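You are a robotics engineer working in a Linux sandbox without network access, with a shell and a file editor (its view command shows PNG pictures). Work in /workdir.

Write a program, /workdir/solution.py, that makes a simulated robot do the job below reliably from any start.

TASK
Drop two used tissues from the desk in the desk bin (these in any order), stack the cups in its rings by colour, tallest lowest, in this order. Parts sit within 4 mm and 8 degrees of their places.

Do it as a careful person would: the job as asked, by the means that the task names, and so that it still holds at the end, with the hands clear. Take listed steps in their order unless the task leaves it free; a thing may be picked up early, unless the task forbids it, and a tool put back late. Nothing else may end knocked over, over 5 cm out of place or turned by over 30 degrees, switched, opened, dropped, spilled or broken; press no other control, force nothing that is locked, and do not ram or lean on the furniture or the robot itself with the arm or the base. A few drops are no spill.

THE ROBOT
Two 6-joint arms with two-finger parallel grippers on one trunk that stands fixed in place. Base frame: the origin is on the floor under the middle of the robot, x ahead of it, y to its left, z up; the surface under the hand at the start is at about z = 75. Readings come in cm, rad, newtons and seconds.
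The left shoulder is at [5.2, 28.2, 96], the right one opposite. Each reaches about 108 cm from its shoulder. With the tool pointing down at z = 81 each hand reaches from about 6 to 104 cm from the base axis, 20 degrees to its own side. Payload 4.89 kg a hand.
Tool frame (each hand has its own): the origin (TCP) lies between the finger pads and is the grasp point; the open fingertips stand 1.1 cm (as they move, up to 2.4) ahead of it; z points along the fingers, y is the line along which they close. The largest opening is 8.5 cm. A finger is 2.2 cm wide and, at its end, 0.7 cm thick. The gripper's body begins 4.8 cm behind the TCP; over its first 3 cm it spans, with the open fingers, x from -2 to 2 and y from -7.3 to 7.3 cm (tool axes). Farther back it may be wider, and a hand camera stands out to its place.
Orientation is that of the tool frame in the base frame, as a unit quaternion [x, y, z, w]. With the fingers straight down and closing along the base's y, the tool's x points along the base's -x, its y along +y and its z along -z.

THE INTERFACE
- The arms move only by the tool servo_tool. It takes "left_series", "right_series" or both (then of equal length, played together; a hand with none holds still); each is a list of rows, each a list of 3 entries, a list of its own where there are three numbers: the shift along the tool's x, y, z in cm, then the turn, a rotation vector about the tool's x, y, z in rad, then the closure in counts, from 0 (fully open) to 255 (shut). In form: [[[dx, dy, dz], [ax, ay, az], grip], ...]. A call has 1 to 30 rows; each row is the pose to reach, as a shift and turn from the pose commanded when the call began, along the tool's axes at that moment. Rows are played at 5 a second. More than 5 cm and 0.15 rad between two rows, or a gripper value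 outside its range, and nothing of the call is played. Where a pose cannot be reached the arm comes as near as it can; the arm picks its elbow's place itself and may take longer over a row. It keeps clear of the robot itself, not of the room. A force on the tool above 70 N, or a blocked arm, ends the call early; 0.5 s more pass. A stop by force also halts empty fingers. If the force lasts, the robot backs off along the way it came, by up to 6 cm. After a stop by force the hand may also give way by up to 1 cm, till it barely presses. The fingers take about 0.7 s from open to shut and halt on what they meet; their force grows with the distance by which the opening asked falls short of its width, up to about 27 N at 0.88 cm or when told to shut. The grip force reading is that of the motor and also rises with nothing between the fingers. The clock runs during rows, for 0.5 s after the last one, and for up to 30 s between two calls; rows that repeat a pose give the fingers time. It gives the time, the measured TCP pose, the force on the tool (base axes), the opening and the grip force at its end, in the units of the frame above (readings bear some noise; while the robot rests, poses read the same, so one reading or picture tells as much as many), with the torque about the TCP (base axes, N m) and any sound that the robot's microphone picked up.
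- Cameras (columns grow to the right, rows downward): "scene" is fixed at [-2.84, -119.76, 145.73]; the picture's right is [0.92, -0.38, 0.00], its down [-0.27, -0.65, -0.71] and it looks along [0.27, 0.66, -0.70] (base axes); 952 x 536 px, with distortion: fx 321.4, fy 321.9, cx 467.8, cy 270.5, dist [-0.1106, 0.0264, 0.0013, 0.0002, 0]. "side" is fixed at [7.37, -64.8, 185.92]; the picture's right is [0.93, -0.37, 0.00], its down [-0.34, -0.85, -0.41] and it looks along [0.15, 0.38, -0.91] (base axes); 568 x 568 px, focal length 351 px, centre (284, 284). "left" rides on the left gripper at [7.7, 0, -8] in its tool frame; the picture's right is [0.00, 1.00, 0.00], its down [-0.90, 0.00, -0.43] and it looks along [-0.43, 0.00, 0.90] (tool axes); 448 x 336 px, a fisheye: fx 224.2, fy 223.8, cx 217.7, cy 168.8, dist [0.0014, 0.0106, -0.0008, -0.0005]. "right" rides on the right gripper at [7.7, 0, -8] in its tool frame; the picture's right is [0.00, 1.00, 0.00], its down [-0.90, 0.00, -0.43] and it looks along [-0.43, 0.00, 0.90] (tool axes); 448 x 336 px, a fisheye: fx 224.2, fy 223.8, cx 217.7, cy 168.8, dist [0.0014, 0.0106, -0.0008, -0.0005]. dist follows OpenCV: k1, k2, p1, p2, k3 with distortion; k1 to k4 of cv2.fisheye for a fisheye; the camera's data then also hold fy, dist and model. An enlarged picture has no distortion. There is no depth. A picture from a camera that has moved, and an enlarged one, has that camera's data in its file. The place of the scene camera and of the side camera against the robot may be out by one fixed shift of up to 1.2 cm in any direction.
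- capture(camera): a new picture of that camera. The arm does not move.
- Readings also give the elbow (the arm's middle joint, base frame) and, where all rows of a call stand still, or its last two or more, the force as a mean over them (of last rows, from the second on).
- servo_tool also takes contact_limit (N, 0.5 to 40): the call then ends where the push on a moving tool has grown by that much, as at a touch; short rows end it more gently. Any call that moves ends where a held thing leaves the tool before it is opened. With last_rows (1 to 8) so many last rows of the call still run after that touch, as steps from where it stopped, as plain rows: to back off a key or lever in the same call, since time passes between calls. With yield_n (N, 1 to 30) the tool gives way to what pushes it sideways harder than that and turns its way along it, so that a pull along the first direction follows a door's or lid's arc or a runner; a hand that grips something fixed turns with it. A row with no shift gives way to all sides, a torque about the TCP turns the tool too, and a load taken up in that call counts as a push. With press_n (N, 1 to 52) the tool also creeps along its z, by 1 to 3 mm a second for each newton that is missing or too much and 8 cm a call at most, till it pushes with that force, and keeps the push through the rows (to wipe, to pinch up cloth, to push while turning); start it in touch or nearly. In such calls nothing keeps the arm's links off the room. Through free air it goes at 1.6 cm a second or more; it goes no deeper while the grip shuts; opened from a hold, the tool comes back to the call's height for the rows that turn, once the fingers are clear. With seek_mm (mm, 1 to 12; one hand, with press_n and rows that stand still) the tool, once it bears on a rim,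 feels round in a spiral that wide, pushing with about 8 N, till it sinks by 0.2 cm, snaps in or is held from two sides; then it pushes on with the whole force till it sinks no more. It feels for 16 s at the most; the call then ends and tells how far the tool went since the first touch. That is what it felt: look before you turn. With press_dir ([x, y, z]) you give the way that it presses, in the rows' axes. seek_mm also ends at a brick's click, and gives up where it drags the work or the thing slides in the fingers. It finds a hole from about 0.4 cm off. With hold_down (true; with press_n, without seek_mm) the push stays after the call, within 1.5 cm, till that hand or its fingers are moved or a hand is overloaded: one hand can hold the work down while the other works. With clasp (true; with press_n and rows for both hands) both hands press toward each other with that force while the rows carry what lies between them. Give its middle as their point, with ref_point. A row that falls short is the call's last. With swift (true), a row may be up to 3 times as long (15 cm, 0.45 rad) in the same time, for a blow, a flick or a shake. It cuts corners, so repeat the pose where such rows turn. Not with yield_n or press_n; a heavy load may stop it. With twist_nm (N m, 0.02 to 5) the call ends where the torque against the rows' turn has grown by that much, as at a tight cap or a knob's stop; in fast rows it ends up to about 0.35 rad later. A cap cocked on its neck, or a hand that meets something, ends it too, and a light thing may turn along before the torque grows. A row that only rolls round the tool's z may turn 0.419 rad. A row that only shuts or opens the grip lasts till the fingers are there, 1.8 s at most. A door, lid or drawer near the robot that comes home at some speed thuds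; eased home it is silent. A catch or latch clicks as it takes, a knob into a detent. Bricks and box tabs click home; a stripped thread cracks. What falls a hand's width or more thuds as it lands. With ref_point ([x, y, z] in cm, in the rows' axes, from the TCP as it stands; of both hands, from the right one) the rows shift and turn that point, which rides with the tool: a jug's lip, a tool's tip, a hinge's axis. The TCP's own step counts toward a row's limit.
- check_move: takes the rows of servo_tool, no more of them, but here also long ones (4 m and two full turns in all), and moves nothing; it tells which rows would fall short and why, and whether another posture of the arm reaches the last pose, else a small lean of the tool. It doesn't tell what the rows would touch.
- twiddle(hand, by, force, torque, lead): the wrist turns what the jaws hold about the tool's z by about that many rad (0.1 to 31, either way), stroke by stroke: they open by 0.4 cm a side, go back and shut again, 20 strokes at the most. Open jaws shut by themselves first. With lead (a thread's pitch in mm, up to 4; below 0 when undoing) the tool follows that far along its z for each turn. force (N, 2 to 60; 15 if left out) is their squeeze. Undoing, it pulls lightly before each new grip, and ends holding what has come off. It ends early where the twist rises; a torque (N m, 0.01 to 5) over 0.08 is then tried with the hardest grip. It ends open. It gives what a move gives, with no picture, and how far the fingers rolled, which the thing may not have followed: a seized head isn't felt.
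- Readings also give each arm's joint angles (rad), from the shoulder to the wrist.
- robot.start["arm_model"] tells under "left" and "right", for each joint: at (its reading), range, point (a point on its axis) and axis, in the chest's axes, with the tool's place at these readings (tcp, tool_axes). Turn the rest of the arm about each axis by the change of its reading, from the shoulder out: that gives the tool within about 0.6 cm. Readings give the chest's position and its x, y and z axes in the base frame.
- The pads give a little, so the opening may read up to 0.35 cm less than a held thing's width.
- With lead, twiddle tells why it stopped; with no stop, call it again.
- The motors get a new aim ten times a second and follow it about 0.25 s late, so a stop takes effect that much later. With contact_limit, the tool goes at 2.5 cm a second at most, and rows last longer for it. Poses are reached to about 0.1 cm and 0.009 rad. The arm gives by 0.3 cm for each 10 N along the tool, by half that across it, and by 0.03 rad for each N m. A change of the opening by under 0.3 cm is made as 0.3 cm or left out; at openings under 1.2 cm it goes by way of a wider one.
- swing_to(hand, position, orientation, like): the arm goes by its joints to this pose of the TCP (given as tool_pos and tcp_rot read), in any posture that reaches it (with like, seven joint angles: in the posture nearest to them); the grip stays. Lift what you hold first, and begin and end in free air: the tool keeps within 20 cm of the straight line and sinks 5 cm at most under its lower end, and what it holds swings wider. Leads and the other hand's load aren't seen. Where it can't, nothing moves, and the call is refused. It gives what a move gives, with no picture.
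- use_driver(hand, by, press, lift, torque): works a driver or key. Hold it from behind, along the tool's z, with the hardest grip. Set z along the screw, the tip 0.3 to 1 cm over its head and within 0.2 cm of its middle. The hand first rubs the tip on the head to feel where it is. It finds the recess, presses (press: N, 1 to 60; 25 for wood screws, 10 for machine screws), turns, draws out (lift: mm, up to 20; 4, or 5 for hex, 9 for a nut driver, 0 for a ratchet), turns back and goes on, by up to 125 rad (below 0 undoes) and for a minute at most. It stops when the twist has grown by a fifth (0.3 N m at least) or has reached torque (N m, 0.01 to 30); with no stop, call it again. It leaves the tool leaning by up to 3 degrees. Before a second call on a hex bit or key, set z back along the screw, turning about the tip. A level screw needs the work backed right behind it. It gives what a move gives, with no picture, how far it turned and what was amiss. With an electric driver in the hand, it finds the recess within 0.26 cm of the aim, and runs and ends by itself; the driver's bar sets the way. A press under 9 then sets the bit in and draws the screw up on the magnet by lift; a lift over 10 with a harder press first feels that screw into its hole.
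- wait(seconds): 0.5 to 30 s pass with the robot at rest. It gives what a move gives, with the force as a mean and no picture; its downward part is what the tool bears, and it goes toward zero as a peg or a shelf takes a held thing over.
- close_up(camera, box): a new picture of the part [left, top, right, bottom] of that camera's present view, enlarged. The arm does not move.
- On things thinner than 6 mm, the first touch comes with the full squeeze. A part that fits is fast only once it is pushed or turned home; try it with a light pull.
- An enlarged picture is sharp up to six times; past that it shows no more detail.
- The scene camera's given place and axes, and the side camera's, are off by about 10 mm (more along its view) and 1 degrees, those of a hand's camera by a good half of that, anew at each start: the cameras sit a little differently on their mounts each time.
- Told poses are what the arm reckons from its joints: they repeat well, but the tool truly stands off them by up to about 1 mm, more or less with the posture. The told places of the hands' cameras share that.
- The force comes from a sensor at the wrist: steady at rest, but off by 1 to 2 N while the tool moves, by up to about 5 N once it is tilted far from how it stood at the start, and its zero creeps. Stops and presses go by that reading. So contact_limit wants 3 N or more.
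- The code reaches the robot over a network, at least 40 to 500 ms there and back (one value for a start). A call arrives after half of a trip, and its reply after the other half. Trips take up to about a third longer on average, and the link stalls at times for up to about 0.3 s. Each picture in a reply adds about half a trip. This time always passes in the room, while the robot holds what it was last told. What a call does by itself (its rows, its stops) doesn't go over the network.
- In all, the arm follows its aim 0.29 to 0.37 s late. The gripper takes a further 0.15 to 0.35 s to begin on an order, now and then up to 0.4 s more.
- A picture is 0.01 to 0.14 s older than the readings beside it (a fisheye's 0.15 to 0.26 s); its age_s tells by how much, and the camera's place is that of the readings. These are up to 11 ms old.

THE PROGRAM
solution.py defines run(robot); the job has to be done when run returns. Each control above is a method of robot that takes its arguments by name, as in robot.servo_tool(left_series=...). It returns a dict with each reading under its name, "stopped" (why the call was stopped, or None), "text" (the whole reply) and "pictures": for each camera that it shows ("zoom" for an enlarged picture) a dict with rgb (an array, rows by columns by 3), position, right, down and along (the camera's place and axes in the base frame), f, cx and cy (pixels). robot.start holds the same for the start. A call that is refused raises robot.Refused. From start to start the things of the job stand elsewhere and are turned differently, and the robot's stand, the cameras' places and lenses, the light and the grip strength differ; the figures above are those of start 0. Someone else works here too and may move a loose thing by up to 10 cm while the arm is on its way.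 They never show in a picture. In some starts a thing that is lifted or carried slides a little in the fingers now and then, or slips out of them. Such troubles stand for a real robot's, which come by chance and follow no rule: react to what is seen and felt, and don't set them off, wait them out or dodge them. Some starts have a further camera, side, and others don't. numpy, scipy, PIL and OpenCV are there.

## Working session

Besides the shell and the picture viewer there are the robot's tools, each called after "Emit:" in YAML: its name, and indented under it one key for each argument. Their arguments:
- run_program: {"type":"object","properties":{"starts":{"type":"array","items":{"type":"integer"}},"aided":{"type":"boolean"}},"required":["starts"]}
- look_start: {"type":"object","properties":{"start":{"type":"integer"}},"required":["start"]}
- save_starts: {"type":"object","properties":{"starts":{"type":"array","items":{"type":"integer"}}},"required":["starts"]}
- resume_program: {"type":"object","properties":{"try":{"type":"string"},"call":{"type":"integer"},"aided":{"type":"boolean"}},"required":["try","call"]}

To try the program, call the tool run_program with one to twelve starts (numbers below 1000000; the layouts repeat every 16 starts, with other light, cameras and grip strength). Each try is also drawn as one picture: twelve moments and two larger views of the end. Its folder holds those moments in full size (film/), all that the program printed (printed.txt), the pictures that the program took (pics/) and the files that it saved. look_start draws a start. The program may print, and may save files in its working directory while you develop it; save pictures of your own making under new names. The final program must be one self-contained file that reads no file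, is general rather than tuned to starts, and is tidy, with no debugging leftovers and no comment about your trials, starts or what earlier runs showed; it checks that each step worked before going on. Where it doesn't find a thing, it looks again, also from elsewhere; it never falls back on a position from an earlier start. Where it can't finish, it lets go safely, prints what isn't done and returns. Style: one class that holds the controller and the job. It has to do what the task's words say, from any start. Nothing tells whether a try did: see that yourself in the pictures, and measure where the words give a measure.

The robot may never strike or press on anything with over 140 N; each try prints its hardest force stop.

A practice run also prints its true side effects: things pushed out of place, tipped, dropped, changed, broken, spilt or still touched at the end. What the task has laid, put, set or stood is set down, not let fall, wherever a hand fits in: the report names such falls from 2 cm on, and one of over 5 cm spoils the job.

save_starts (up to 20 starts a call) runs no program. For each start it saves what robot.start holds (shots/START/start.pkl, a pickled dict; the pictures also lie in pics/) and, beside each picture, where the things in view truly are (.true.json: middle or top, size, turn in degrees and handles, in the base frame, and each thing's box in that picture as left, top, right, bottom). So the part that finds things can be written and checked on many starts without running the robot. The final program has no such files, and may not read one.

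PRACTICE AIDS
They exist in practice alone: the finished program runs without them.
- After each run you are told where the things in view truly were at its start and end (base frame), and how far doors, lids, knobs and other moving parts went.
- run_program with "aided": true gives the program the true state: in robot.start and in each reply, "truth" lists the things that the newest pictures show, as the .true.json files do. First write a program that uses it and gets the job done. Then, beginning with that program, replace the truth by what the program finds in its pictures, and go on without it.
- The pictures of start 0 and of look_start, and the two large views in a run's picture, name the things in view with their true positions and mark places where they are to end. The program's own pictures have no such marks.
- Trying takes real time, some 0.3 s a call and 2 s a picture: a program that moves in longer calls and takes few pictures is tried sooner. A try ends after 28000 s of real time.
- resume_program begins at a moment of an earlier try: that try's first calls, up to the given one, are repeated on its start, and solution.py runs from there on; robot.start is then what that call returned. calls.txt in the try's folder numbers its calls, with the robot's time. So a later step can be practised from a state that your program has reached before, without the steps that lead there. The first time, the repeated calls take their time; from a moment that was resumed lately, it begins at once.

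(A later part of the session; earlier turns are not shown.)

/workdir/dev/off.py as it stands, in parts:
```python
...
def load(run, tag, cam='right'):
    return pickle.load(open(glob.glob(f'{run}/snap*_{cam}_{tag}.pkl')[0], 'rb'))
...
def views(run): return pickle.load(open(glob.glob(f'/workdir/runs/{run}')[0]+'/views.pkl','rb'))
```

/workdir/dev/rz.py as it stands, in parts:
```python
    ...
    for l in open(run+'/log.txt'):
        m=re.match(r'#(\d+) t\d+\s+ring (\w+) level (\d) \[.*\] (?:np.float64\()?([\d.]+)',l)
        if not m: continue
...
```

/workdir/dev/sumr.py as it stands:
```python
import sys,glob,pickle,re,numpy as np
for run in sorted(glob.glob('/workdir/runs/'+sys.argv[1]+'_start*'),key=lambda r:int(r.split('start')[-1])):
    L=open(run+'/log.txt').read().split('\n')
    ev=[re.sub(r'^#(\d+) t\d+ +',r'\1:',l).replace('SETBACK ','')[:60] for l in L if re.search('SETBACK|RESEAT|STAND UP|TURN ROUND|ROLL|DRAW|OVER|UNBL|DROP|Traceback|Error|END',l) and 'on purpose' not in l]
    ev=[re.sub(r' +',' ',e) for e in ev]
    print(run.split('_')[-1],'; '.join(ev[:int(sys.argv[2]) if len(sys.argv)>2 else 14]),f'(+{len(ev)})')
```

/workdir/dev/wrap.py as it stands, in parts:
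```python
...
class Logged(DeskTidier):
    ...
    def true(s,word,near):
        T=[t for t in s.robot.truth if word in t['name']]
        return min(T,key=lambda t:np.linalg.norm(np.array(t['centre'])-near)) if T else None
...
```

Emit:
run_program:
  starts: [63,64,65,66,67,68,69,70]
  aided: true

```text
start 63: the program ran to its end; ended at 502 s after 305 calls; force stops 0; side effects: none; picture: runs/043_start63/film.png
truly, at the start (base frame, cm): used tissue middle [37.9, 36.3, 76.1], its own corners [[29.7, 44.1, 75.0], [33.8, 34.2, 77.0], [44.5, 29.6, 78.5], [42.5, 39.7, 78.3]], 69% lying open; desk bin middle [36.6, 12.4, 79.6], turned -99.0 degrees; used tissue middle [39.0, 54.4, 76.1], its own corners [[33.3, 58.0, 79.3], [32.9, 47.5, 75.2], [46.3, 48.8, 78.4], [46.3, 62.1, 75.0]], 75% lying open; tall used paper cup middle [51.9, -10.3, 80.8], turned -2.0 degrees; short used paper cup middle [32.5, -23.0, 79.8], turned 142.0 degrees; used coffee cup middle [37.0, -9.6, 78.0], turned -97.0 degrees; used coffee cup middle [52.8, -21.6, 78.0], turned -69.0 degrees; used coffee cup middle [44.4, -34.6, 78.0], turned -84.0 degrees; bottle cap middle [75.5, -23.7, 94.0], turned -90.0 degrees; large notebook middle [62.4, 32.2, 75.2], turned -118.0 degrees; wipes lid middle [77.2, 57.0, 82.5], turned to 170.0 degrees (shut 0.0, open 150.0); large notebook cover middle [63.7, 32.3, 75.5], turned to -0.0 degrees (shut 0.0, open 175.0); wet wipe middle [77.8, 51.1, 80.4], its own corners [[71.5, 46.7, 80.3], [70.7, 53.7, 80.7], [84.2, 55.1, 80.7], [84.9, 48.1, 80.3]], 36% lying open
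truly, at the end (base frame, cm): used tissue middle [37.1, 16.0, 77.1], its own corners [[27.2, 13.4, 76.9], [36.7, 12.6, 78.6], [45.2, 19.1, 78.7], [37.4, 19.6, 77.3]], 54% lying open; desk bin middle [36.6, 12.4, 79.6], turned -99.0 degrees; used tissue middle [37.4, 19.9, 78.5], its own corners [[31.4, 19.3, 79.8], [32.6, 14.0, 78.7], [45.4, 15.5, 80.7], [43.0, 26.2, 76.2]], 53% lying open; tall used paper cup middle [39.8, 0.9, 81.6], turned 54.0 degrees; short used paper cup middle [39.8, 0.9, 85.2], turned 144.0 degrees; used coffee cup middle [30.1, 2.1, 78.8], turned -74.0 degrees; used coffee cup middle [30.1, 2.1, 81.0], turned -6.0 degrees; used coffee cup middle [30.1, 2.1, 83.2], turned -29.0 degrees
truly, parts that move: wipes lid turns from 0 (shut) to 150 (open) degrees: 170 at the start, 170 to 170 on the way, 170 at the end; large notebook cover turns from 0 (shut) to 175 (open) degrees: -0 at the start, -0 to -0 on the way, -0 at the end; earbud case lid turns from 0 (shut) to 105 (open) degrees: -0 at the start, -0 to -0 on the way, -0 at the end; small notebook cover turns from 0 (shut) to 175 (open) degrees: -0 at the start, -0 to -0 on the way, -0 at the end; ctrl key slides from 0 (shut) to 1 (open) mm: -0 at the start, -0 to -0 on the way, -0 at the end; fn key slides from 0 (shut) to 1 (open) mm: -0 at the start, -0 to -0 on the way, -0 at the end; click pad slides from 0 (shut) to 1 (open) mm: -0 at the start, -0 to -0 on the way, -0 at the end; alt key slides from 0 (shut) to 1 (open) mm: -0 at the start, -0 to -0 on the way, -0 at the end
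Done.

start 64: the program ran to its end; ended at 533 s after 311 calls; force stops 0; side effects: none; picture: runs/043_start64/film.png
truly, at the start (base frame, cm): used tissue middle [44.0, 44.4, 76.1], its own corners [[38.3, 48.0, 79.3], [37.9, 37.5, 75.2], [51.3, 38.8, 78.4], [51.3, 52.1, 75.0]], 75% lying open; desk bin middle [52.6, 1.0, 79.6], turned -31.0 degrees; used tissue middle [42.9, 26.3, 76.1], its own corners [[34.7, 34.1, 75.0], [38.8, 24.2, 77.0], [49.5, 19.6, 78.5], [47.5, 29.7, 78.3]], 69% lying open; tall used paper cup middle [55.5, -23.9, 80.8], turned -91.0 degrees; short used paper cup middle [37.5, -32.9, 79.8], turned 73.0 degrees; used coffee cup middle [38.4, -23.0, 78.0], turned -104.0 degrees; used coffee cup middle [52.4, -33.2, 78.0], turned -74.0 degrees; used coffee cup middle [43.9, -43.4, 78.0], turned -116.0 degrees; bottle cap middle [80.5, -33.7, 94.0], turned -90.0 degrees; large notebook cover middle [68.7, 22.3, 75.5], turned to -0.0 degrees (shut 0.0, open 175.0); drinking bottle middle [80.5, -33.5, 84.5], turned -90.0 degrees
truly, at the end (base frame, cm): used tissue middle [48.3, 1.6, 77.2], its own corners [[37.6, 3.8, 76.2], [44.9, -0.8, 76.9], [55.2, -2.2, 79.8], [51.3, 4.3, 76.5]], 53% lying open; desk bin middle [52.6, 1.0, 79.6], turned -31.0 degrees; used tissue middle [48.6, 4.5, 78.5], its own corners [[43.1, 4.8, 80.1], [45.8, -1.5, 79.3], [54.0, 5.1, 82.2], [53.2, 10.4, 76.2]], 38% lying open; tall used paper cup middle [64.6, -0.2, 81.6], turned -97.0 degrees; short used paper cup middle [64.6, -0.2, 85.1], turned 83.0 degrees; used coffee cup middle [59.4, -8.9, 78.8], turned -111.0 degrees; used coffee cup middle [59.4, -8.9, 81.0], turned -66.0 degrees; used coffee cup middle [59.4,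 -8.9, 83.3], turned -108.0 degrees; bottle cap middle [80.5, -33.7, 94.0], turned -90.0 degrees; click pad middle [76.8, 2.4, 76.6], slid to -0.0 (shut 0.0, open 0.1); up arrow key middle [82.1, -8.2, 76.6], slid to -0.0 (shut 0.0, open 0.1); back arrow key middle [82.0, -6.3, 76.6], slid to -0.0 (shut 0.0, open 0.1); second shift key middle [83.9, -9.0, 76.6], slid to -0.0 (shut 0.0, open 0.1); drinking bottle middle [80.5, -33.5, 84.5], turned -90.0 degrees; enter key middle [85.6, -9.4, 76.6], slid to -0.0 (shut 0.0, open 0.1); space key middle [81.9, 2.5, 76.6], slid to -0.0 (shut 0.0, open 0.1)
truly, parts that move: large notebook cover turns from 0 (shut) to 175 (open) degrees: -0 at the start, -0 to -0 on the way, -0 at the end; click pad slides from 0 (shut) to 1 (open) mm: -0 at the start, -0 to -0 on the way, -0 at the end; earbud case lid turns from 0 (shut) to 105 (open) degrees: -0 at the start, -0 to -0 on the way, -0 at the end; small notebook cover turns from 0 (shut) to 175 (open) degrees: -0 at the start, -0 to -0 on the way, -0 at the end; ctrl key slides from 0 (shut) to 1 (open) mm: -0 at the start, -0 to -0 on the way, -0 at the end; space key slides from 0 (shut) to 1 (open) mm: -0 at the start, -0 to -0 on the way, -0 at the end; second shift key slides from 0 (shut) to 1 (open) mm: -0 at the start, -0 to -0 on the way, -0 at the end; enter key slides from 0 (shut) to 1 (open) mm: -0 at the start, -0 to -0 on the way, -0 at the end
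Done.

start 65: the program ran to its end; ended at 465 s after 274 calls; force stops 0; side effects: none; picture: runs/043_start65/film.png
truly, at the start (base frame, cm): used tissue middle [37.9, 41.3, 76.1], its own corners [[29.7, 49.1, 75.0], [33.8, 39.2, 77.0], [44.5, 34.6, 78.5], [42.5, 44.7, 78.3]], 69% lying open; desk bin middle [38.2, 15.2, 79.6], turned 99.0 degrees; used tissue middle [39.0, 59.4, 76.1], its own corners [[33.3, 63.0, 79.3], [33.0, 52.5, 75.2], [46.3, 53.8, 78.4], [46.3, 67.1, 75.0]], 75% lying open; tall used paper cup middle [48.5, -8.5, 80.8], turned 132.0 degrees; short used paper cup middle [30.6, -20.9, 79.8], turned -17.0 degrees; used coffee cup middle [35.1, -7.9, 78.0], turned -77.0 degrees; used coffee cup middle [47.7, -18.7, 78.0], turned -94.0 degrees; used coffee cup middle [40.7, -31.1, 78.0], turned -117.0 degrees; bottle cap middle [75.5, -18.7, 94.0], turned -90.0 degrees; large notebook middle [62.5, 37.1, 75.2], turned -118.0 degrees; large notebook cover middle [63.8, 37.3, 75.5], turned to -0.0 degrees (shut 0.0, open 175.0)
truly, at the end (base frame, cm): used tissue middle [37.7, 8.6, 77.2], its own corners [[29.1, 14.1, 76.2], [33.5, 7.4, 76.5], [41.0, 2.9, 79.1], [42.9, 10.3, 77.4]], 48% lying open; desk bin middle [38.2, 15.2, 79.6], turned 99.0 degrees; used tissue middle [38.6, 12.3, 78.5], its own corners [[32.4, 11.3, 79.4], [36.1, 6.5, 79.4], [44.5, 11.4, 81.7], [43.9, 18.5, 76.2]], 40% lying open; tall used paper cup middle [31.5, 25.3, 81.6], turned 77.0 degrees; short used paper cup middle [31.5, 25.3, 85.2], turned -13.0 degrees; used coffee cup middle [41.3, 27.0, 78.8], turned -101.0 degrees; used coffee cup middle [41.3, 27.0, 81.0], turned -123.0 degrees; used coffee cup middle [41.3,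 27.0, 83.2], turned -56.0 degrees; large notebook middle [62.5, 37.1, 75.2], turned -118.0 degrees; large notebook cover middle [63.8, 37.3, 75.5], turned to -0.0 degrees (shut 0.0, open 175.0)
truly, parts that move: large notebook cover turns from 0 (shut) to 175 (open) degrees: -0 at the start, -0 to -0 on the way, -0 at the end; earbud case lid turns from 0 (shut) to 105 (open) degrees: -0 at the start, -0 to -0 on the way, -0 at the end; ctrl key slides from 0 (shut) to 1 (open) mm: -0 at the start, -0 to -0 on the way, -0 at the end; small notebook cover turns from 0 (shut) to 175 (open) degrees: -0 at the start, -0 to -0 on the way, -0 at the end; click pad slides from 0 (shut) to 1 (open) mm: -0 at the start, -0 to -0 on the way, -0 at the end; second alt key slides from 0 (shut) to 1 (open) mm: -0 at the start, -0 to -0 on the way, -0 at the end; back arrow key slides from 0 (shut) to 1 (open) mm: -0 at the start, -0 to -0 on the way, -0 at the end; space key slides from 0 (shut) to 1 (open) mm: -0 at the start, -0 to -0 on the way, -0 at the end
Done.

start 66: the program ran to its end; ended at 543 s after 292 calls; force stops 0; side effects: none; picture: runs/043_start66/film.png
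truly, at the start (base frame, cm): used tissue middle [42.9, 26.3, 76.1], its own corners [[34.7, 34.1, 75.0], [38.8, 24.2, 77.0], [49.5, 19.6, 78.5], [47.5, 29.7, 78.3]], 69% lying open; desk bin middle [50.8, -1.2, 79.6], turned -32.0 degrees; used tissue middle [44.0, 44.4, 76.1], its own corners [[38.3, 48.0, 79.3], [38.0, 37.5, 75.2], [51.3, 38.8, 78.4], [51.3, 52.1, 75.0]], 75% lying open; tall used paper cup middle [50.8, -23.1, 80.8], turned -95.0 degrees; short used paper cup middle [40.1, -31.8, 79.8], turned 120.0 degrees; used coffee cup middle [41.0, -22.0, 78.0], turned -90.0 degrees; used coffee cup middle [53.4, -34.8, 78.0], turned -101.0 degrees; used coffee cup middle [49.5, -46.0, 78.0], turned -95.0 degrees; bottle cap middle [80.5, -33.7, 94.0], turned -90.0 degrees; drinking bottle middle [80.5, -33.5, 84.5], turned -90.0 degrees; forward arrow key middle [82.1, -12.0, 76.6], slid to -0.0 (shut 0.0, open 0.1); down arrow key middle [82.1, -10.1, 76.6], slid to -0.0 (shut 0.0, open 0.1); up arrow key middle [82.1, -8.3, 76.6], slid to -0.0 (shut 0.0, open 0.1); back arrow key middle [82.0, -6.3, 76.6], slid to -0.0 (shut 0.0, open 0.1); second shift key middle [83.9, -9.0, 76.6], slid to -0.0 (shut 0.0, open 0.1); charging plug middle [61.5, -41.9, 75.4], turned 90.0 degrees
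truly, at the end (base frame, cm): used tissue middle [46.0, -0.3, 77.4], its own corners [[38.0, 5.8, 76.2], [41.9, -1.2, 76.6], [48.6, -5.9, 78.1], [51.7, 1.7, 77.9]], 46% lying open; desk bin middle [50.8, -1.2, 79.6], turned -32.0 degrees; used tissue middle [46.7, 3.6, 78.5], its own corners [[40.7, 3.1, 80.1], [42.8, -2.9, 78.2], [50.4, 5.2, 81.7], [51.7, 9.7, 76.2]], 40% lying open; tall used paper cup middle [62.6, -2.8, 81.6], turned -92.0 degrees; short used paper cup middle [62.6, -2.8, 85.2], turned 111.0 degrees; used coffee cup middle [57.4, -11.1, 78.8], turned -103.0 degrees; used coffee cup middle [57.4, -11.1, 81.0], turned -80.0 degrees; used coffee cup middle [57.4, -11.1, 83.5], turned -88.0 degrees; bottle cap middle [80.5, -33.7, 94.0], turned -90.0 degrees; drinking bottle middle [80.5, -33.5, 84.5], turned -90.0 degrees; back arrow key middle [82.0, -6.3, 76.6], slid to -0.0 (shut 0.0, open 0.1); click pad middle [76.8, 2.3, 76.6], slid to -0.0 (shut 0.0, open 0.1); second shift key middle [83.9, -9.0, 76.6], slid to -0.0 (shut 0.0, open 0.1); enter key middle [85.6, -9.4, 76.6], slid to -0.0 (shut 0.0, open 0.1); space key middle [81.9, 2.5, 76.6], slid to -0.0 (shut 0.0, open 0.1)
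truly, parts that move: forward arrow key slides from 0 (shut) to 1 (open) mm: -0 at the start, -0 to -0 on the way, -0 at the end; down arrow key slides from 0 (shut) to 1 (open) mm: -0 at the start, -0 to -0 on the way, -0 at the end; up arrow key slides from 0 (shut) to 1 (open) mm: -0 at the start, -0 to -0 on the way, -0 at the end; back arrow key slides from 0 (shut) to 1 (open) mm: -0 at the start, -0 to -0 on the way, -0 at the end; second shift key slides from 0 (shut) to 1 (open) mm: -0 at the start, -0 to -0 on the way, -0 at the end; large notebook cover turns from 0 (shut) to 175 (open) degrees: -0 at the start, -0 to -0 on the way, -0 at the end; earbud case lid turns from 0 (shut) to 105 (open) degrees: -0 at the start, -0 to -0 on the way, -0 at the end; ctrl key slides from 0 (shut) to 1 (open) mm: -0 at the start, -0 to -0 on the way, -0 at the end
Done.

start 67: the program ran to its end; ended at 618 s after 364 calls; force stops 0; side effects: none; picture: runs/043_start67/film.png
truly, at the start (base frame, cm): used tissue middle [32.7, 31.7, 76.1], its own corners [[24.4, 39.5, 75.0], [28.7, 29.7, 76.5], [39.0, 24.8, 78.5], [37.3, 34.9, 78.4]], 69% lying open; desk bin middle [40.0, 7.9, 79.9], turned 88.0 degrees; used tissue middle [34.0, 49.4, 76.1], its own corners [[28.3, 53.0, 79.3], [27.9, 42.5, 75.2], [41.3, 43.8, 78.4], [41.3, 57.1, 75.0]], 75% lying open; tall used paper cup middle [41.4, -16.4, 80.8], turned 55.0 degrees; short used paper cup middle [28.6, -28.5, 79.8], turned -74.0 degrees; used coffee cup middle [30.6, -17.6, 78.0], turned -96.0 degrees; used coffee cup middle [45.5, -27.1, 78.0], turned -76.0 degrees; used coffee cup middle [37.0, -40.8, 78.0], turned -93.0 degrees; large notebook cover middle [54.1, 26.9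, 75.8], turned to 2.0 degrees (shut 0.0, open 175.0); earbud case lid middle [71.4, 28.0, 77.1], turned to -0.0 degrees (shut 0.0, open 105.0); wet wipe middle [72.8, 46.1, 80.4], its own corners [[66.5, 41.7, 80.3], [65.7, 48.7, 80.7], [79.2, 50.1, 80.7], [79.9, 43.1, 80.3]], 36% lying open; bottle cap middle [70.5, -28.7, 94.0], turned -90.0 degrees; wipes lid middle [72.2, 52.0, 82.5], turned to 170.0 degrees (shut 0.0, open 150.0); wet wipes pack middle [72.8, 46.2, 78.5], turned -84.0 degrees; ctrl key middle [71.8, 20.2, 76.6], slid to -0.0 (shut 0.0, open 0.1); fn key middle [71.8, 18.1, 76.6], slid to -0.0 (shut 0.0, open 0.1)
truly, at the end (base frame, cm): used tissue middle [38.6, 2.1, 77.5], its own corners [[30.1, 2.9, 82.0], [35.7, 0.3, 76.8], [44.7, -1.2, 79.9], [41.1, 5.9, 77.0]], 48% lying open; desk bin middle [40.0, 7.9, 79.9], turned 88.0 degrees; used tissue middle [39.4, 5.3, 78.5], its own corners [[33.3, 3.5, 79.2], [36.0, -1.6, 79.3], [45.4, 6.9, 81.1], [43.9, 12.3, 77.0]], 43% lying open; tall used paper cup middle [35.3, 19.2, 81.7], turned 122.0 degrees; short used paper cup middle [35.2, 19.2, 85.3], turned -58.0 degrees; used coffee cup middle [45.6, 18.7, 79.2], turned -38.0 degrees; used coffee cup middle [45.6, 18.7, 81.4], turned -16.0 degrees; used coffee cup middle [45.5, 18.7, 83.6], turned -16.0 degrees; large notebook cover middle [54.1, 26.9, 75.8], turned to 1.9 degrees (shut 0.0, open 175.0); click pad middle [66.8, 7.4, 76.6], slid to -0.0 (shut 0.0, open 0.1); fn key middle [71.8, 18.1, 76.6], slid to -0.0 (shut 0.0, open 0.1); ctrl key middle [71.8, 20.2, 76.6], slid to -0.0 (shut 0.0, open 0.1); alt key middle [71.8, 14.3, 76.6], slid to -0.0 (shut 0.0, open 0.1); earbud case lid middle [71.4, 28.0, 77.1], turned to -0.0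 degrees (shut 0.0, open 105.0); shift key middle [73.6, 19.2, 76.6], slid to -0.0 (shut 0.0, open 0.1); letter z key middle [73.6, 16.2, 76.6], slid to -0.0 (shut 0.0, open 0.1)
truly, parts that move: large notebook cover turns from 0 (shut) to 175 (open) degrees: 2 at the start, 1.9 to 2 on the way, 1.9 at the end; earbud case lid turns from 0 (shut) to 105 (open) degrees: -0 at the start, -0 to -0 on the way, -0 at the end; wipes lid turns from 0 (shut) to 150 (open) degrees: 170 at the start, 170 to 170 on the way, 170 at the end; ctrl key slides from 0 (shut) to 1 (open) mm: -0 at the start, -0 to -0 on the way, -0 at the end; fn key slides from 0 (shut) to 1 (open) mm: -0 at the start, -0 to -0 on the way, -0 at the end; click pad slides from 0 (shut) to 1 (open) mm: -0 at the start, -0 to -0 on the way, -0 at the end; small notebook cover turns from 0 (shut) to 175 (open) degrees: -0 at the start, -0 to -0 on the way, -0 at the end; space key slides from 0 (shut) to 1 (open) mm: -0 at the start, -0 to -0 on the way, -0 at the end
Done.

start 68: the program ran to its end; ended at 423 s after 219 calls; force stops 0; side effects: none; picture: runs/043_start68/film.png
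truly, at the start (base frame, cm): used tissue middle [44.0, 44.4, 76.1], its own corners [[38.3, 48.0, 79.3], [38.0, 37.5, 75.2], [51.3, 38.8, 78.4], [51.3, 52.1, 75.0]], 75% lying open; desk bin middle [52.7, 1.0, 79.6], turned -22.0 degrees; used tissue middle [42.9, 26.3, 76.1], its own corners [[34.7, 34.1, 75.0], [38.8, 24.2, 77.0], [49.5, 19.6, 78.5], [47.5, 29.7, 78.3]], 69% lying open; tall used paper cup middle [57.1, -20.6, 80.8], turned 174.0 degrees; short used paper cup middle [41.5, -33.4, 79.8], turned 150.0 degrees; used coffee cup middle [43.9, -21.2, 78.0], turned -69.0 degrees; used coffee cup middle [54.9, -36.7, 78.0], turned -93.0 degrees; used coffee cup middle [44.8, -45.3, 78.0], turned -70.0 degrees; bottle cap middle [80.5, -33.7, 94.0], turned -90.0 degrees; wipes lid middle [82.2, 47.0, 82.5], turned to 170.0 degrees (shut 0.0, open 150.0); wet wipe middle [82.8, 41.1, 80.4], its own corners [[76.5, 36.7, 80.3], [75.8, 43.7, 80.7], [89.2, 45.1, 80.7], [89.9, 38.1, 80.3]], 36% lying open; drinking bottle middle [80.5, -33.5, 84.5], turned -90.0 degrees; wet wipes pack middle [82.8, 41.1, 78.5], turned -84.0 degrees; small notebook cover middle [81.3, 38.3, 75.4], turned to -0.0 degrees (shut 0.0, open 175.0); small notebook middle [81.3, 38.3, 75.2], turned 39.0 degrees; large notebook cover middle [68.7, 22.3, 75.5], turned to -0.0 degrees (shut 0.0, open 175.0)
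truly, at the end (base frame, cm): used tissue middle [47.6, 2.2, 77.2], its own corners [[40.5, 7.1, 76.2], [44.4, 3.7, 78.7], [51.2, -2.8, 79.6], [54.3, 2.7, 77.3]], 42% lying open; desk bin middle [52.7, 1.0, 79.6], turned -22.0 degrees; used tissue middle [47.8, 4.2, 79.2], its own corners [[43.6, 3.9, 82.6], [44.7, -1.7, 78.3], [53.9, 1.0, 81.3], [52.5, 10.6, 76.2]], 44% lying open; tall used paper cup middle [64.8, 1.7, 81.6], turned 170.0 degrees; short used paper cup middle [64.8, 1.7, 85.2], turned 148.0 degrees; used coffee cup middle [61.1, -7.6, 78.8], turned -55.0 degrees; used coffee cup middle [61.1, -7.6, 81.0], turned -77.0 degrees; used coffee cup middle [61.1, -7.6, 83.1], turned -55.0 degrees; bottle cap middle [80.5, -33.7, 94.0], turned -90.0 degrees; click pad middle [76.8, 2.3, 76.6], slid to -0.0 (shut 0.0, open 0.1); back arrow key middle [82.0, -6.3, 76.6], slid to -0.0 (shut 0.0, open 0.1); second alt key middle [82.0, -4.3, 76.6], slid to -0.0 (shut 0.0, open 0.1); second shift key middle [83.9, -9.0, 76.6], slid to -0.0 (shut 0.0, open 0.1); space key middle [81.9, 2.5, 76.6], slid to -0.0 (shut 0.0, open 0.1); enter key middle [85.6, -9.4, 76.6], slid to -0.0 (shut 0.0, open 0.1); drinking bottle middle [80.5, -33.5, 84.5], turned -90.0 degrees
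truly, parts that move: wipes lid turns from 0 (shut) to 150 (open) degrees: 170 at the start, 170 to 170 on the way, 170 at the end; small notebook cover turns from 0 (shut) to 175 (open) degrees: -0 at the start, -0 to -0 on the way, -0 at the end; large notebook cover turns from 0 (shut) to 175 (open) degrees: -0 at the start, -0 to -0 on the way, -0 at the end; earbud case lid turns from 0 (shut) to 105 (open) degrees: -0 at the start, -0 to -0 on the way, -0 at the end; click pad slides from 0 (shut) to 1 (open) mm: -0 at the start, -0 to -0 on the way, -0 at the end; ctrl key slides from 0 (shut) to 1 (open) mm: -0 at the start, -0 to -0 on the way, -0 at the end; fn key slides from 0 (shut) to 1 (open) mm: -0 at the start, -0 to -0 on the way, -0 at the end; space key slides from 0 (shut) to 1 (open) mm: -0 at the start, -0 to -0 on the way, -0 at the end
Done.

start 69: the program ran to its end; ended at 470 s after 258 calls; force stops 0; side effects: none; picture: runs/043_start69/film.png
truly, at the start (base frame, cm): used tissue middle [42.0, 42.6, 76.2], its own corners [[33.9, 50.4, 75.0], [38.1, 40.7, 76.5], [46.4, 37.5, 78.3], [46.6, 45.4, 78.2]], 66% lying open; desk bin middle [50.3, 21.2, 79.8], turned 115.0 degrees; used tissue middle [44.0, 59.4, 76.1], its own corners [[38.3, 63.0, 79.3], [38.0, 52.5, 75.2], [51.3, 53.8, 78.4], [51.3, 67.1, 75.0]], 75% lying open; tall used paper cup middle [51.9, -10.0, 80.8], turned -5.0 degrees; short used paper cup middle [39.1, -17.1, 79.8], turned -71.0 degrees; used coffee cup middle [42.2, -4.7, 78.0], turned -106.0 degrees; used coffee cup middle [55.3, -23.0, 78.0], turned -76.0 degrees; used coffee cup middle [42.8, -32.6, 78.0], turned -94.0 degrees; large notebook middle [67.5, 37.1, 75.2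], turned -118.0 degrees; large notebook cover middle [68.8, 37.3, 75.5], turned to -0.0 degrees (shut 0.0, open 175.0); bottle cap middle [80.5, -18.7, 94.0], turned -90.0 degrees
truly, at the end (base frame, cm): used tissue middle [51.1, 15.7, 77.4], its own corners [[41.9, 19.4, 76.2], [47.6, 13.9, 76.7], [54.4, 14.0, 77.9], [55.2, 17.3, 77.2]], 45% lying open; desk bin middle [50.3, 21.2, 79.8], turned 115.0 degrees; used tissue middle [52.9, 19.6, 78.4], its own corners [[46.9, 18.6, 79.6], [49.1, 13.3, 79.3], [60.7, 16.5, 80.6], [57.6, 26.6, 76.5]], 49% lying open; tall used paper cup middle [40.9, 28.9, 81.6], turned -38.0 degrees; short used paper cup middle [40.8, 28.9, 85.2], turned -60.0 degrees; used coffee cup middle [50.2, 33.2, 79.0], turned -146.0 degrees; used coffee cup middle [50.2, 33.2, 81.2], turned -101.0 degrees; used coffee cup middle [50.1, 33.2, 83.5], turned -120.0 degrees; large notebook cover middle [68.8, 37.3, 75.5], turned to -0.0 degrees (shut 0.0, open 175.0); click pad middle [76.8, 17.3, 76.6], slid to -0.0 (shut 0.0, open 0.1); earbud case lid middle [81.4, 38.0, 77.1], turned to -0.0 degrees (shut 0.0, open 105.0); ctrl key middle [81.8, 30.1, 76.6], slid to -0.0 (shut 0.0, open 0.1); lock key middle [81.8, 26.2, 76.6], slid to -0.0 (shut 0.0, open 0.1); alt key middle [81.8, 24.3, 76.6], slid to -0.0 (shut 0.0, open 0.1); shift key middle [83.6, 29.2, 76.6], slid to -0.0 (shut 0.0, open 0.1); letter c key middle [83.7, 22.4, 76.6], slid to -0.0 (shut 0.0, open 0.1)
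truly, parts that move: large notebook cover turns from 0 (shut) to 175 (open) degrees: -0 at the start, -0 to -0 on the way, -0 at the end; click pad slides from 0 (shut) to 1 (open) mm: -0 at the start, -0 to -0 on the way, -0 at the end; earbud case lid turns from 0 (shut) to 105 (open) degrees: -0 at the start, -0 to -0 on the way, -0 at the end; small notebook cover turns from 0 (shut) to 175 (open) degrees: -0 at the start, -0 to -0 on the way, -0 at the end; ctrl key slides from 0 (shut) to 1 (open) mm: -0 at the start, -0 to -0 on the way, -0 at the end; space key slides from 0 (shut) to 1 (open) mm: -0 at the start, -0 to -0 on the way, -0 at the end; alt key slides from 0 (shut) to 1 (open) mm: -0 at the start, -0 to -0 on the way, -0 at the end; lock key slides from 0 (shut) to 1 (open) mm: -0 at the start, -0 to -0 on the way, -0 at the end
Done.

start 70: the program ran to its end; ended at 471 s after 251 calls; force stops 0; side effects: none; picture: runs/043_start70/film.png
truly, at the start (base frame, cm): used tissue middle [32.9, 36.3, 76.1], its own corners [[24.7, 44.1, 75.0], [28.8, 34.2, 77.0], [39.5, 29.6, 78.5], [37.5, 39.7, 78.3]], 69% lying open; desk bin middle [35.4, 5.5, 79.6], turned 175.0 degrees; used tissue middle [34.0, 54.4, 76.1], its own corners [[28.3, 58.0, 79.3], [28.0, 47.5, 75.2], [41.3, 48.8, 78.4], [41.3, 62.1, 75.0]], 75% lying open; tall used paper cup middle [44.9, -14.4, 80.8], turned -63.0 degrees; short used paper cup middle [26.1, -26.8, 79.8], turned -74.0 degrees; used coffee cup middle [28.8, -14.1, 78.0], turned -115.0 degrees; used coffee cup middle [43.7, -24.9, 78.0], turned -98.0 degrees; used coffee cup middle [32.3, -37.0, 78.0], turned -74.0 degrees; bottle cap middle [70.5, -23.7, 94.0], turned -90.0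 degrees; drinking bottle middle [70.5, -23.5, 84.5], turned -90.0 degrees; large notebook cover middle [58.7, 32.3, 75.5], turned to -0.0 degrees (shut 0.0, open 175.0); large notebook middle [57.5, 32.1, 75.2], turned -118.0 degrees; sticky note middle [60.0, -54.0, 106.0], turned 180.0 degrees; earbud case lid middle [71.4, 33.0, 77.1], turned to -0.0 degrees (shut 0.0, open 105.0); sticky note middle [72.0, -54.0, 108.0], turned 180.0 degrees; forward arrow key middle [72.1, -2.0, 76.6], slid to -0.0 (shut 0.0, open 0.1)
truly, at the end (base frame, cm): used tissue middle [38.9, 3.1, 77.2], its own corners [[30.9, 8.9, 76.2], [34.6, 1.9, 76.5], [41.2, -2.1, 77.7], [44.5, 6.4, 77.9]], 46% lying open; desk bin middle [35.4, 5.5, 79.6], turned 175.0 degrees; used tissue middle [40.4, 6.7, 78.5], its own corners [[35.0, 5.1, 79.4], [38.3, 0.7, 79.0], [46.8, 3.9, 81.5], [45.5, 13.4, 76.3]], 45% lying open; tall used paper cup middle [23.9, 1.4, 81.6], turned -53.0 degrees; short used paper cup middle [23.9, 1.4, 85.1], turned -76.0 degrees; used coffee cup middle [24.9, 11.6, 78.8], turned -89.0 degrees; used coffee cup middle [24.9, 11.6, 81.0], turned -67.0 degrees; used coffee cup middle [24.9, 11.6, 83.2], turned -44.0 degrees
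truly, parts that move: large notebook cover turns from 0 (shut) to 175 (open) degrees: -0 at the start, -0 to -0 on the way, -0 at the end; earbud case lid turns from 0 (shut) to 105 (open) degrees: -0 at the start, -0 to -0 on the way, -0 at the end; forward arrow key slides from 0 (shut) to 1 (open) mm: -0 at the start, -0 to -0 on the way, -0 at the end; wipes lid turns from 0 (shut) to 150 (open) degrees: 170 at the start, 170 to 170 on the way, 170 at the end; click pad slides from 0 (shut) to 1 (open) mm: -0 at the start, -0 to -0 on the way, -0 at the end; ctrl key slides from 0 (shut) to 1 (open) mm: -0 at the start, -0 to -0 on the way, -0 at the end; small notebook cover turns from 0 (shut) to 175 (open) degrees: -0 at the start, -0 to -0 on the way, -0 at the end; second alt key slides from 0 (shut) to 1 (open) mm: -0 at the start, -0 to -0 on the way, -0 at the end
Done.
```

```bash
cd /workdir; python3 dev/sumr.py 043; grep -h "leant\|brush\|touch" runs/043_*/log.txt | head; sed 's/np.float64//g; s/  */ /g' runs/043_start66/log.txt | grep "ring brown\|RESEAT" | cut -c1-100
```

```text
start63 163:the coffee cup is no longer where it was; 200:RESEAT brown [ 0.04 -0.11 0.23]; 224:RESEAT brown [-0.13 -0.13 0.22]; 274:RESEAT brown [ 0.02 -0.03 0.33]; 305:END cpu 27 (+5)
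start64 136:RESEAT white [-0.05 -0. 0.34]; 159:RESEAT white [-0.12 -0.01 0.55]; 195:the coffee cup is no longer where it was; 261:the coffee cup slipped out of the fingers; 311:END cpu 33 (+5)
start65 188:RESEAT brown [ 0.03 -0.04 0.34]; 212:RESEAT brown [-0.03 0.03 0.31]; 274:END cpu 19 (+3)
start66 54:a tissue is no longer where it was; 160:the coffee cup is no longer where it was; 231:RESEAT brown [0.07 0.02 0.22]; 292:END cpu 28 (+4)
start67 127:RESEAT white [-0.15 -0.02 0.46]; 153:RESEAT white [-0.13 0. 0.23]; 242:the coffee cup is no longer where it was; 281:RESEAT brown [-0.09 0.09 0.46]; 305:RESEAT brown [-0.3 0.16 0.44]; 328:RESEAT brown [-0.07 0.07 0.43]; 364:END cpu 35 (+7)
start68 219:END cpu 22 (+1)
start69 131:RESEAT white [-0.13 -0.03 0.5 ]; 258:END cpu 22 (+2)
start70 127:RESEAT white [ 0.06 -0.1 0.54]; 148:the fingers do not come to rest on the short cup; 251:END cpu 22 (+3)
#85 t181 ring brown level 0 [ 0.43 -0.46] []
#170 t332 ring brown level 0 [-0.01 -0.02] []
#199 t385 ring brown level 1 [0.08 0.06] 81.64
#231 t440 ring brown level 2 [0.15 0.08] 84.1
#231 t440 RESEAT brown [0.07 0.02 0.22]
#253 t475 ring brown level 2 [-0.14 0.09] 83.93
#283 t528 ring brown level 3 [-0.09 0.08] 86.31
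#291 t540 ring brown level 3 [-0.09 0.08] 86.3
```

View /workdir/runs/043_start66/film.png

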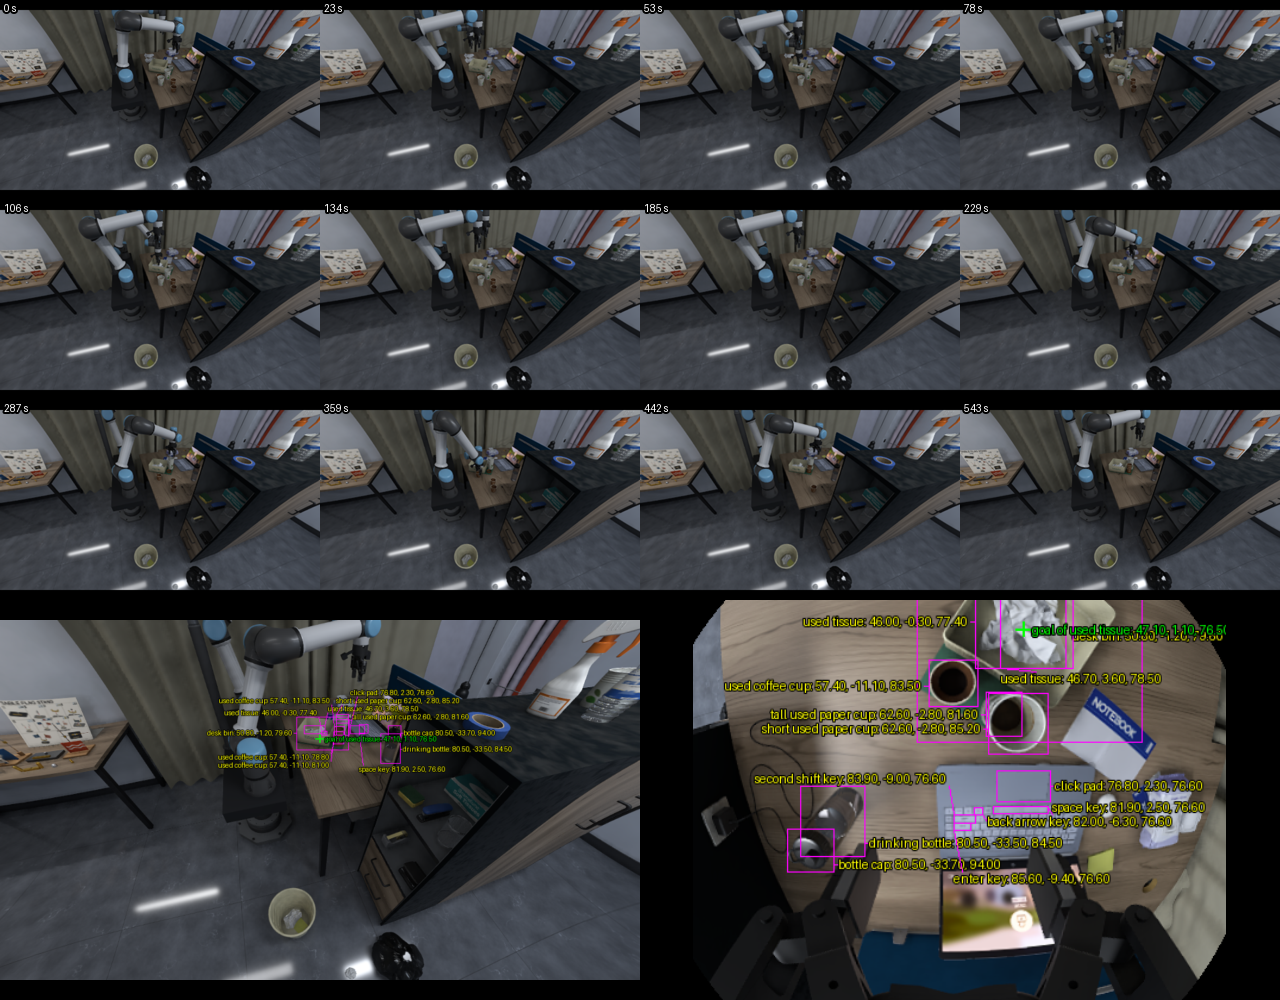

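```bash
cd /workdir; cat > dev/fin.py <<'E'
import pickle,sys,glob,re,numpy as np
sys.path.insert(0,'/workdir/dev')
for run in sorted(sum((glob.glob(f'/workdir/runs/{r}_start*') for r in sys.argv[1:]),[])):
    try: V=pickle.load(open(run+'/views.pkl','rb'))
    except Exception: continue
    T=V[-1]['truth']
    W=sorted([t['centre'] for t in T if 'paper cup' in t['name']],key=lambda c:c[2]); B=sorted([t['centre'] for t in T if 'coffee' in t['name']],key=lambda c:c[2])
    if len(W)<2 or len(B)<3: continue
    R=V[-1]['rings']
    print(run.split('/')[-1],'true steps w %.1f b %.1f %.1f'%(W[1][2]-W[0][2]-.95,B[1][2]-B[0][2],B[2][2]-B[1][2]),' meas',*(np.diff([r[2] for r in ring.rims]).round(2) for ring in R),'twists',[r.twists for r in R])
E
python3 dev/fin.py 028 035 042 043; cat shots/0/pics/*right*.true.json 2>/dev/null | head -c 1500
```

```text
028_start28 true steps w 2.5 b 2.2 2.5  meas [2.66] [2.26 2.42] twists [0, 0]
028_start32 true steps w 2.7 b 2.2 2.4  meas [2.69] [2.37 2.21] twists [1, 3]
028_start33 true steps w 2.7 b 2.2 2.1  meas [2.69] [2.18 2.21] twists [0, 0]
028_start34 true steps w 2.7 b 2.2 2.4  meas [2.72] [2.28 2.28] twists [1, 1]
028_start35 true steps w 2.6 b 2.2 2.2  meas [2.68] [2.28 2.25] twists [2, 1]
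028_start36 true steps w 2.7 b 2.3 2.2  meas [2.69] [2.27 2.22] twists [0, 0]
028_start37 true steps w 2.7 b 2.2 2.5  meas [2.67] [2.37 2.41] twists [1, 1]
028_start38 true steps w 2.8 b 2.2 2.4  meas [2.82] [2.2  2.42] twists [1, 0]
035_start45 true steps w 2.7 b 2.3 2.3  meas [2.7] [2.33 2.24] twists [0, 0]
035_start46 true steps w 2.8 b 2.2 2.3  meas [2.7] [2.14 2.34] twists [0, 2]
035_start47 true steps w 2.7 b 2.4 2.1  meas [2.67] [2.33 2.19] twists [0, 0]
035_start48 true steps w 2.7 b 2.2 2.3  meas [2.69] [2.21 2.24] twists [0, 0]
035_start49 true steps w 2.8 b 2.2 2.1  meas [2.73] [2.22 2.12] twists [0, 0]
035_start50 true steps w 2.7 b 2.2 2.2  meas [2.71] [2.18 2.19] twists [0, 2]
042_start57 true steps w 2.8 b 2.4 2.2  meas [2.71] [2.87 2.26] twists [0, 0]
042_start59 true steps w 2.5 b 2.2 2.3  meas [2.56] [2.2 2.3] twists [0, 0]
042_start60 true steps w 2.7 b 2.2 2.2  meas [2.68] [2.08 2.25] twists [0, 1]
042_start61 true steps w 2.7 b 2.2 2.3  meas [2.7] [2.17 2.32] twists [0, 0]
042_start62 true steps w 2.7 b 2.3 2.3  meas [2.71] [2.19 2.32] twists [0, 1]
043_start63 true steps w 2.7 b 2.2 2.2  meas [2.76] [2.13 2.24] twists [0, 1]
043_start64 true steps w 2.5 b 2.2 2.3  meas [2.65] [2.25 2.3 ] twists [0, 0]
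043_start65 true steps w 2.7 b 2.2 2.2  meas [2.72] [2.3  2.14] twists [0, 0]
043_start66 true steps w 2.7 b 2.2 2.5  meas [2.69] [2.29 2.37] twists [0, 0]
043_start67 true steps w 2.6 b 2.2 2.2  meas [2.73] [2.18 2.31] twists [0, 3]
043_start68 true steps w 2.7 b 2.2 2.1  meas [2.65] [2.15 2.16] twists [0, 0]
043_start69 true steps w 2.7 b 2.2 2.3  meas [2.62] [2.2  2.29] twists [0, 0]
043_start70 true steps w 2.5 b 2.2 2.2  meas [2.55] [2.17 2.19] twists [0, 0]
{"time_s": 0.0, "things": [{"name": "used tissue", "centre": [44.0, 44.4, 76.1], "corners": [[51.3, 38.8, 78.4], [51.3, 52.1, 75.0], [36.4, 47.1, 76.6], [37.6, 37.8, 75.6]], "top_z": 79.3, "own_corners": [[38.3, 48.0, 79.3], [38.0, 37.5, 75.2], [51.3, 38.8, 78.4], [51.3, 52.1, 75.0]], "lies_open": 0.75, "box": [425, 60, 470, 128]}, {"name": "desk bin", "centre": [52.6, 1.0, 79.6], "size": [29.8, 20.0, 9.3], "yaw": -31.0, "tilt": 0, "foot_top_z": [75.0, 84.3], "box": [258, 7, 418, 173]}, {"name": "used tissue", "centre": [42.9, 26.3, 76.1], "corners": [[48.4, 17.5, 75.6], [50.7, 31.2, 75.5], [34.7, 34.1, 75.0], [34.8, 22.7, 75.4]], "top_z": 78.5, "own_corners": [[34.7, 34.1, 75.0], [38.8, 24.2, 77.0], [49.5, 19.6, 78.5], [47.5, 29.7, 78.3]], "lies_open": 0.69, "box": [385, 40, 444, 119]}, {"name": "tall used paper cup", "centre": [55.5, -23.9, 80.8], "size": [7.4, 7.4, 11.5], "yaw": -91.0, "tilt": 0, "foot_top_z": [75.0, 86.5], "box": [207, 99, 252, 145]}, {"name": "short used paper cup", "centre": [37.5, -33.0, 79.8], "size": [7.4, 7.4, 9.6], "yaw": 73.0, "tilt": 0, "foot_top_z": [75.0, 84.6], "box": [151, -2, 200, 44]}, {"name": "used coffee cup", "centre": [38.4, -23.0, 78.0], "size": [6.1, 6.1, 6.0], "yaw": -104.0, "tilt": 0, "foot_top_z": [75.0, 81.0], "box": [217, 11, 253, 45]}, {"name": "used coffee cup",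 "centre": [52.4, -33.2, 78.0], "size": [6.1, 6.1, 6.0], "yaw": -74.0, "tilt": 0, "foot_top_z": [75.0, 81.0], "box": [163, 83, 197, 118]}, {"name": "used coffee cup", "
```

```bash
cd /workdir; ls start0 start0/pics pics | head -40; grep -rl "goal" start0 shots/0 pics 2>/dev/null | head; python3 -c "
import json,glob
for f in glob.glob('/workdir/shots/0/pics/*.true.json'):
    d=json.load(open(f)); print(f,list(d.keys()),{k for t in d['things'] for k in t})
"
```

```text
pics:

start0:
pics

start0/pics:
000_left.json
000_left.png
000_right.json
000_right.png
000_scene.json
000_scene.png
000_side.json
000_side.png
/workdir/shots/0/pics/000_side.true.json ['time_s', 'things'] {'corners', 'now', 'tilt', 'centre', 'own_corners', 'box', 'moves', 'pivot', 'shut_open', 'lies_open', 'top_z', 'yaw', 'axis', 'size', 'foot_top_z', 'handles', 'name'}
/workdir/shots/0/pics/000_scene.true.json ['time_s', 'things'] {'corners', 'now', 'tilt', 'centre', 'own_corners', 'box', 'moves', 'pivot', 'shut_open', 'lies_open', 'top_z', 'yaw', 'axis', 'size', 'foot_top_z', 'handles', 'name'}
/workdir/shots/0/pics/000_right.true.json ['time_s', 'things'] {'corners', 'now', 'tilt', 'centre', 'own_corners', 'box', 'moves', 'pivot', 'shut_open', 'lies_open', 'top_z', 'yaw', 'axis', 'size', 'foot_top_z', 'handles', 'name'}
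/workdir/shots/0/pics/000_left.true.json ['time_s', 'things'] {'corners', 'now', 'tilt', 'centre', 'own_corners', 'box', 'moves', 'pivot', 'shut_open', 'lies_open', 'top_z', 'yaw', 'axis', 'size', 'foot_top_z', 'handles', 'name'}
```

View /workdir/start0/pics/000_right.png

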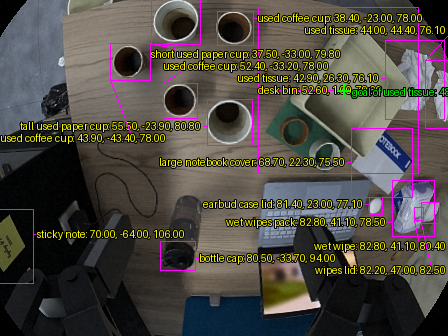

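```bash
cd /workdir; cp dev/sol.py dev/sol_043.py; awk '{ if (length($0)>110) print FNR": "$0 }' dev/sol.py
```

```text
524:             rays = self.trace(view, image, centre, axis, radius - 0.2 * outer - dent / 2, window, outer) - place
536:                 return np.linalg.norm(hits, axis=1) - radius + dent * (hits @ view.arm.axes[:, 1] / radius) ** 2
643:         return [cup for cup in cups if self.inset(cup.centre, WORK_DEPTH + 8) > -3 and not self.ring_at(cup.centre)]
778:         """The cup whose rim shows best in some views, leaning any way with its foot near a height, or None."""
791:                     again = [self.best_rim(other, [(rim.centre, rim.axis)], kind.radius, 0.0) for other in views]
825:         """From close views: a leaning cup whose rim shows, else one that lies or is upside down, else None."""
830:         """A cup's rim as it shows near where it was, or None. A standing cup's is level unless it clearly tilts."""
834:         return rim if rim and rim.axis[2] < np.cos(0.06) else self.fit_circle(view, cup.centre, UP, cup.kind.radius)
1069:         """Stand the held cup with its rim at centre, in a ring or on the desk, and let go once it is there."""
1131:         """Poses round a lying cup's rim. Side pi has the camera toward the opening, side 0 toward the base."""
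1195:             goal = np.r_[self.spare, DESK + (kind.radius - 0.3 if pose[5] else 0.3), yaw, 0, -0.8 * np.sign(pose[5])]
1211:         for stop in (self.at_height(pose, clear), self.at_height(goal, clear), self.at_height(goal, goal[2] + 4)):
1240:         """Push a lying cup that the fingers do not get round, sideways or lengthwise, to where it has room."""
1244:         starts = [(point - (kind.radius + 1.4) * way + 1.5 * UP, way) for way in (across, -across) for point in body]
1245:         starts += [(body[2] - 2.9 * along + 2.4 * UP, along), (cup.centre + 2.0 * along + kind.radius * UP, -along)]
1326:             cup = min(cups, key=lambda cup: (not cup.fallen, np.linalg.norm(cup.centre[:2] - self.bin.centre)))
1368:         self.persist(lambda: self.travel(self.right, np.r_[CUP_VANTAGE, OVERVIEW, 0, 0, 0]), self.free_right, 2)
```

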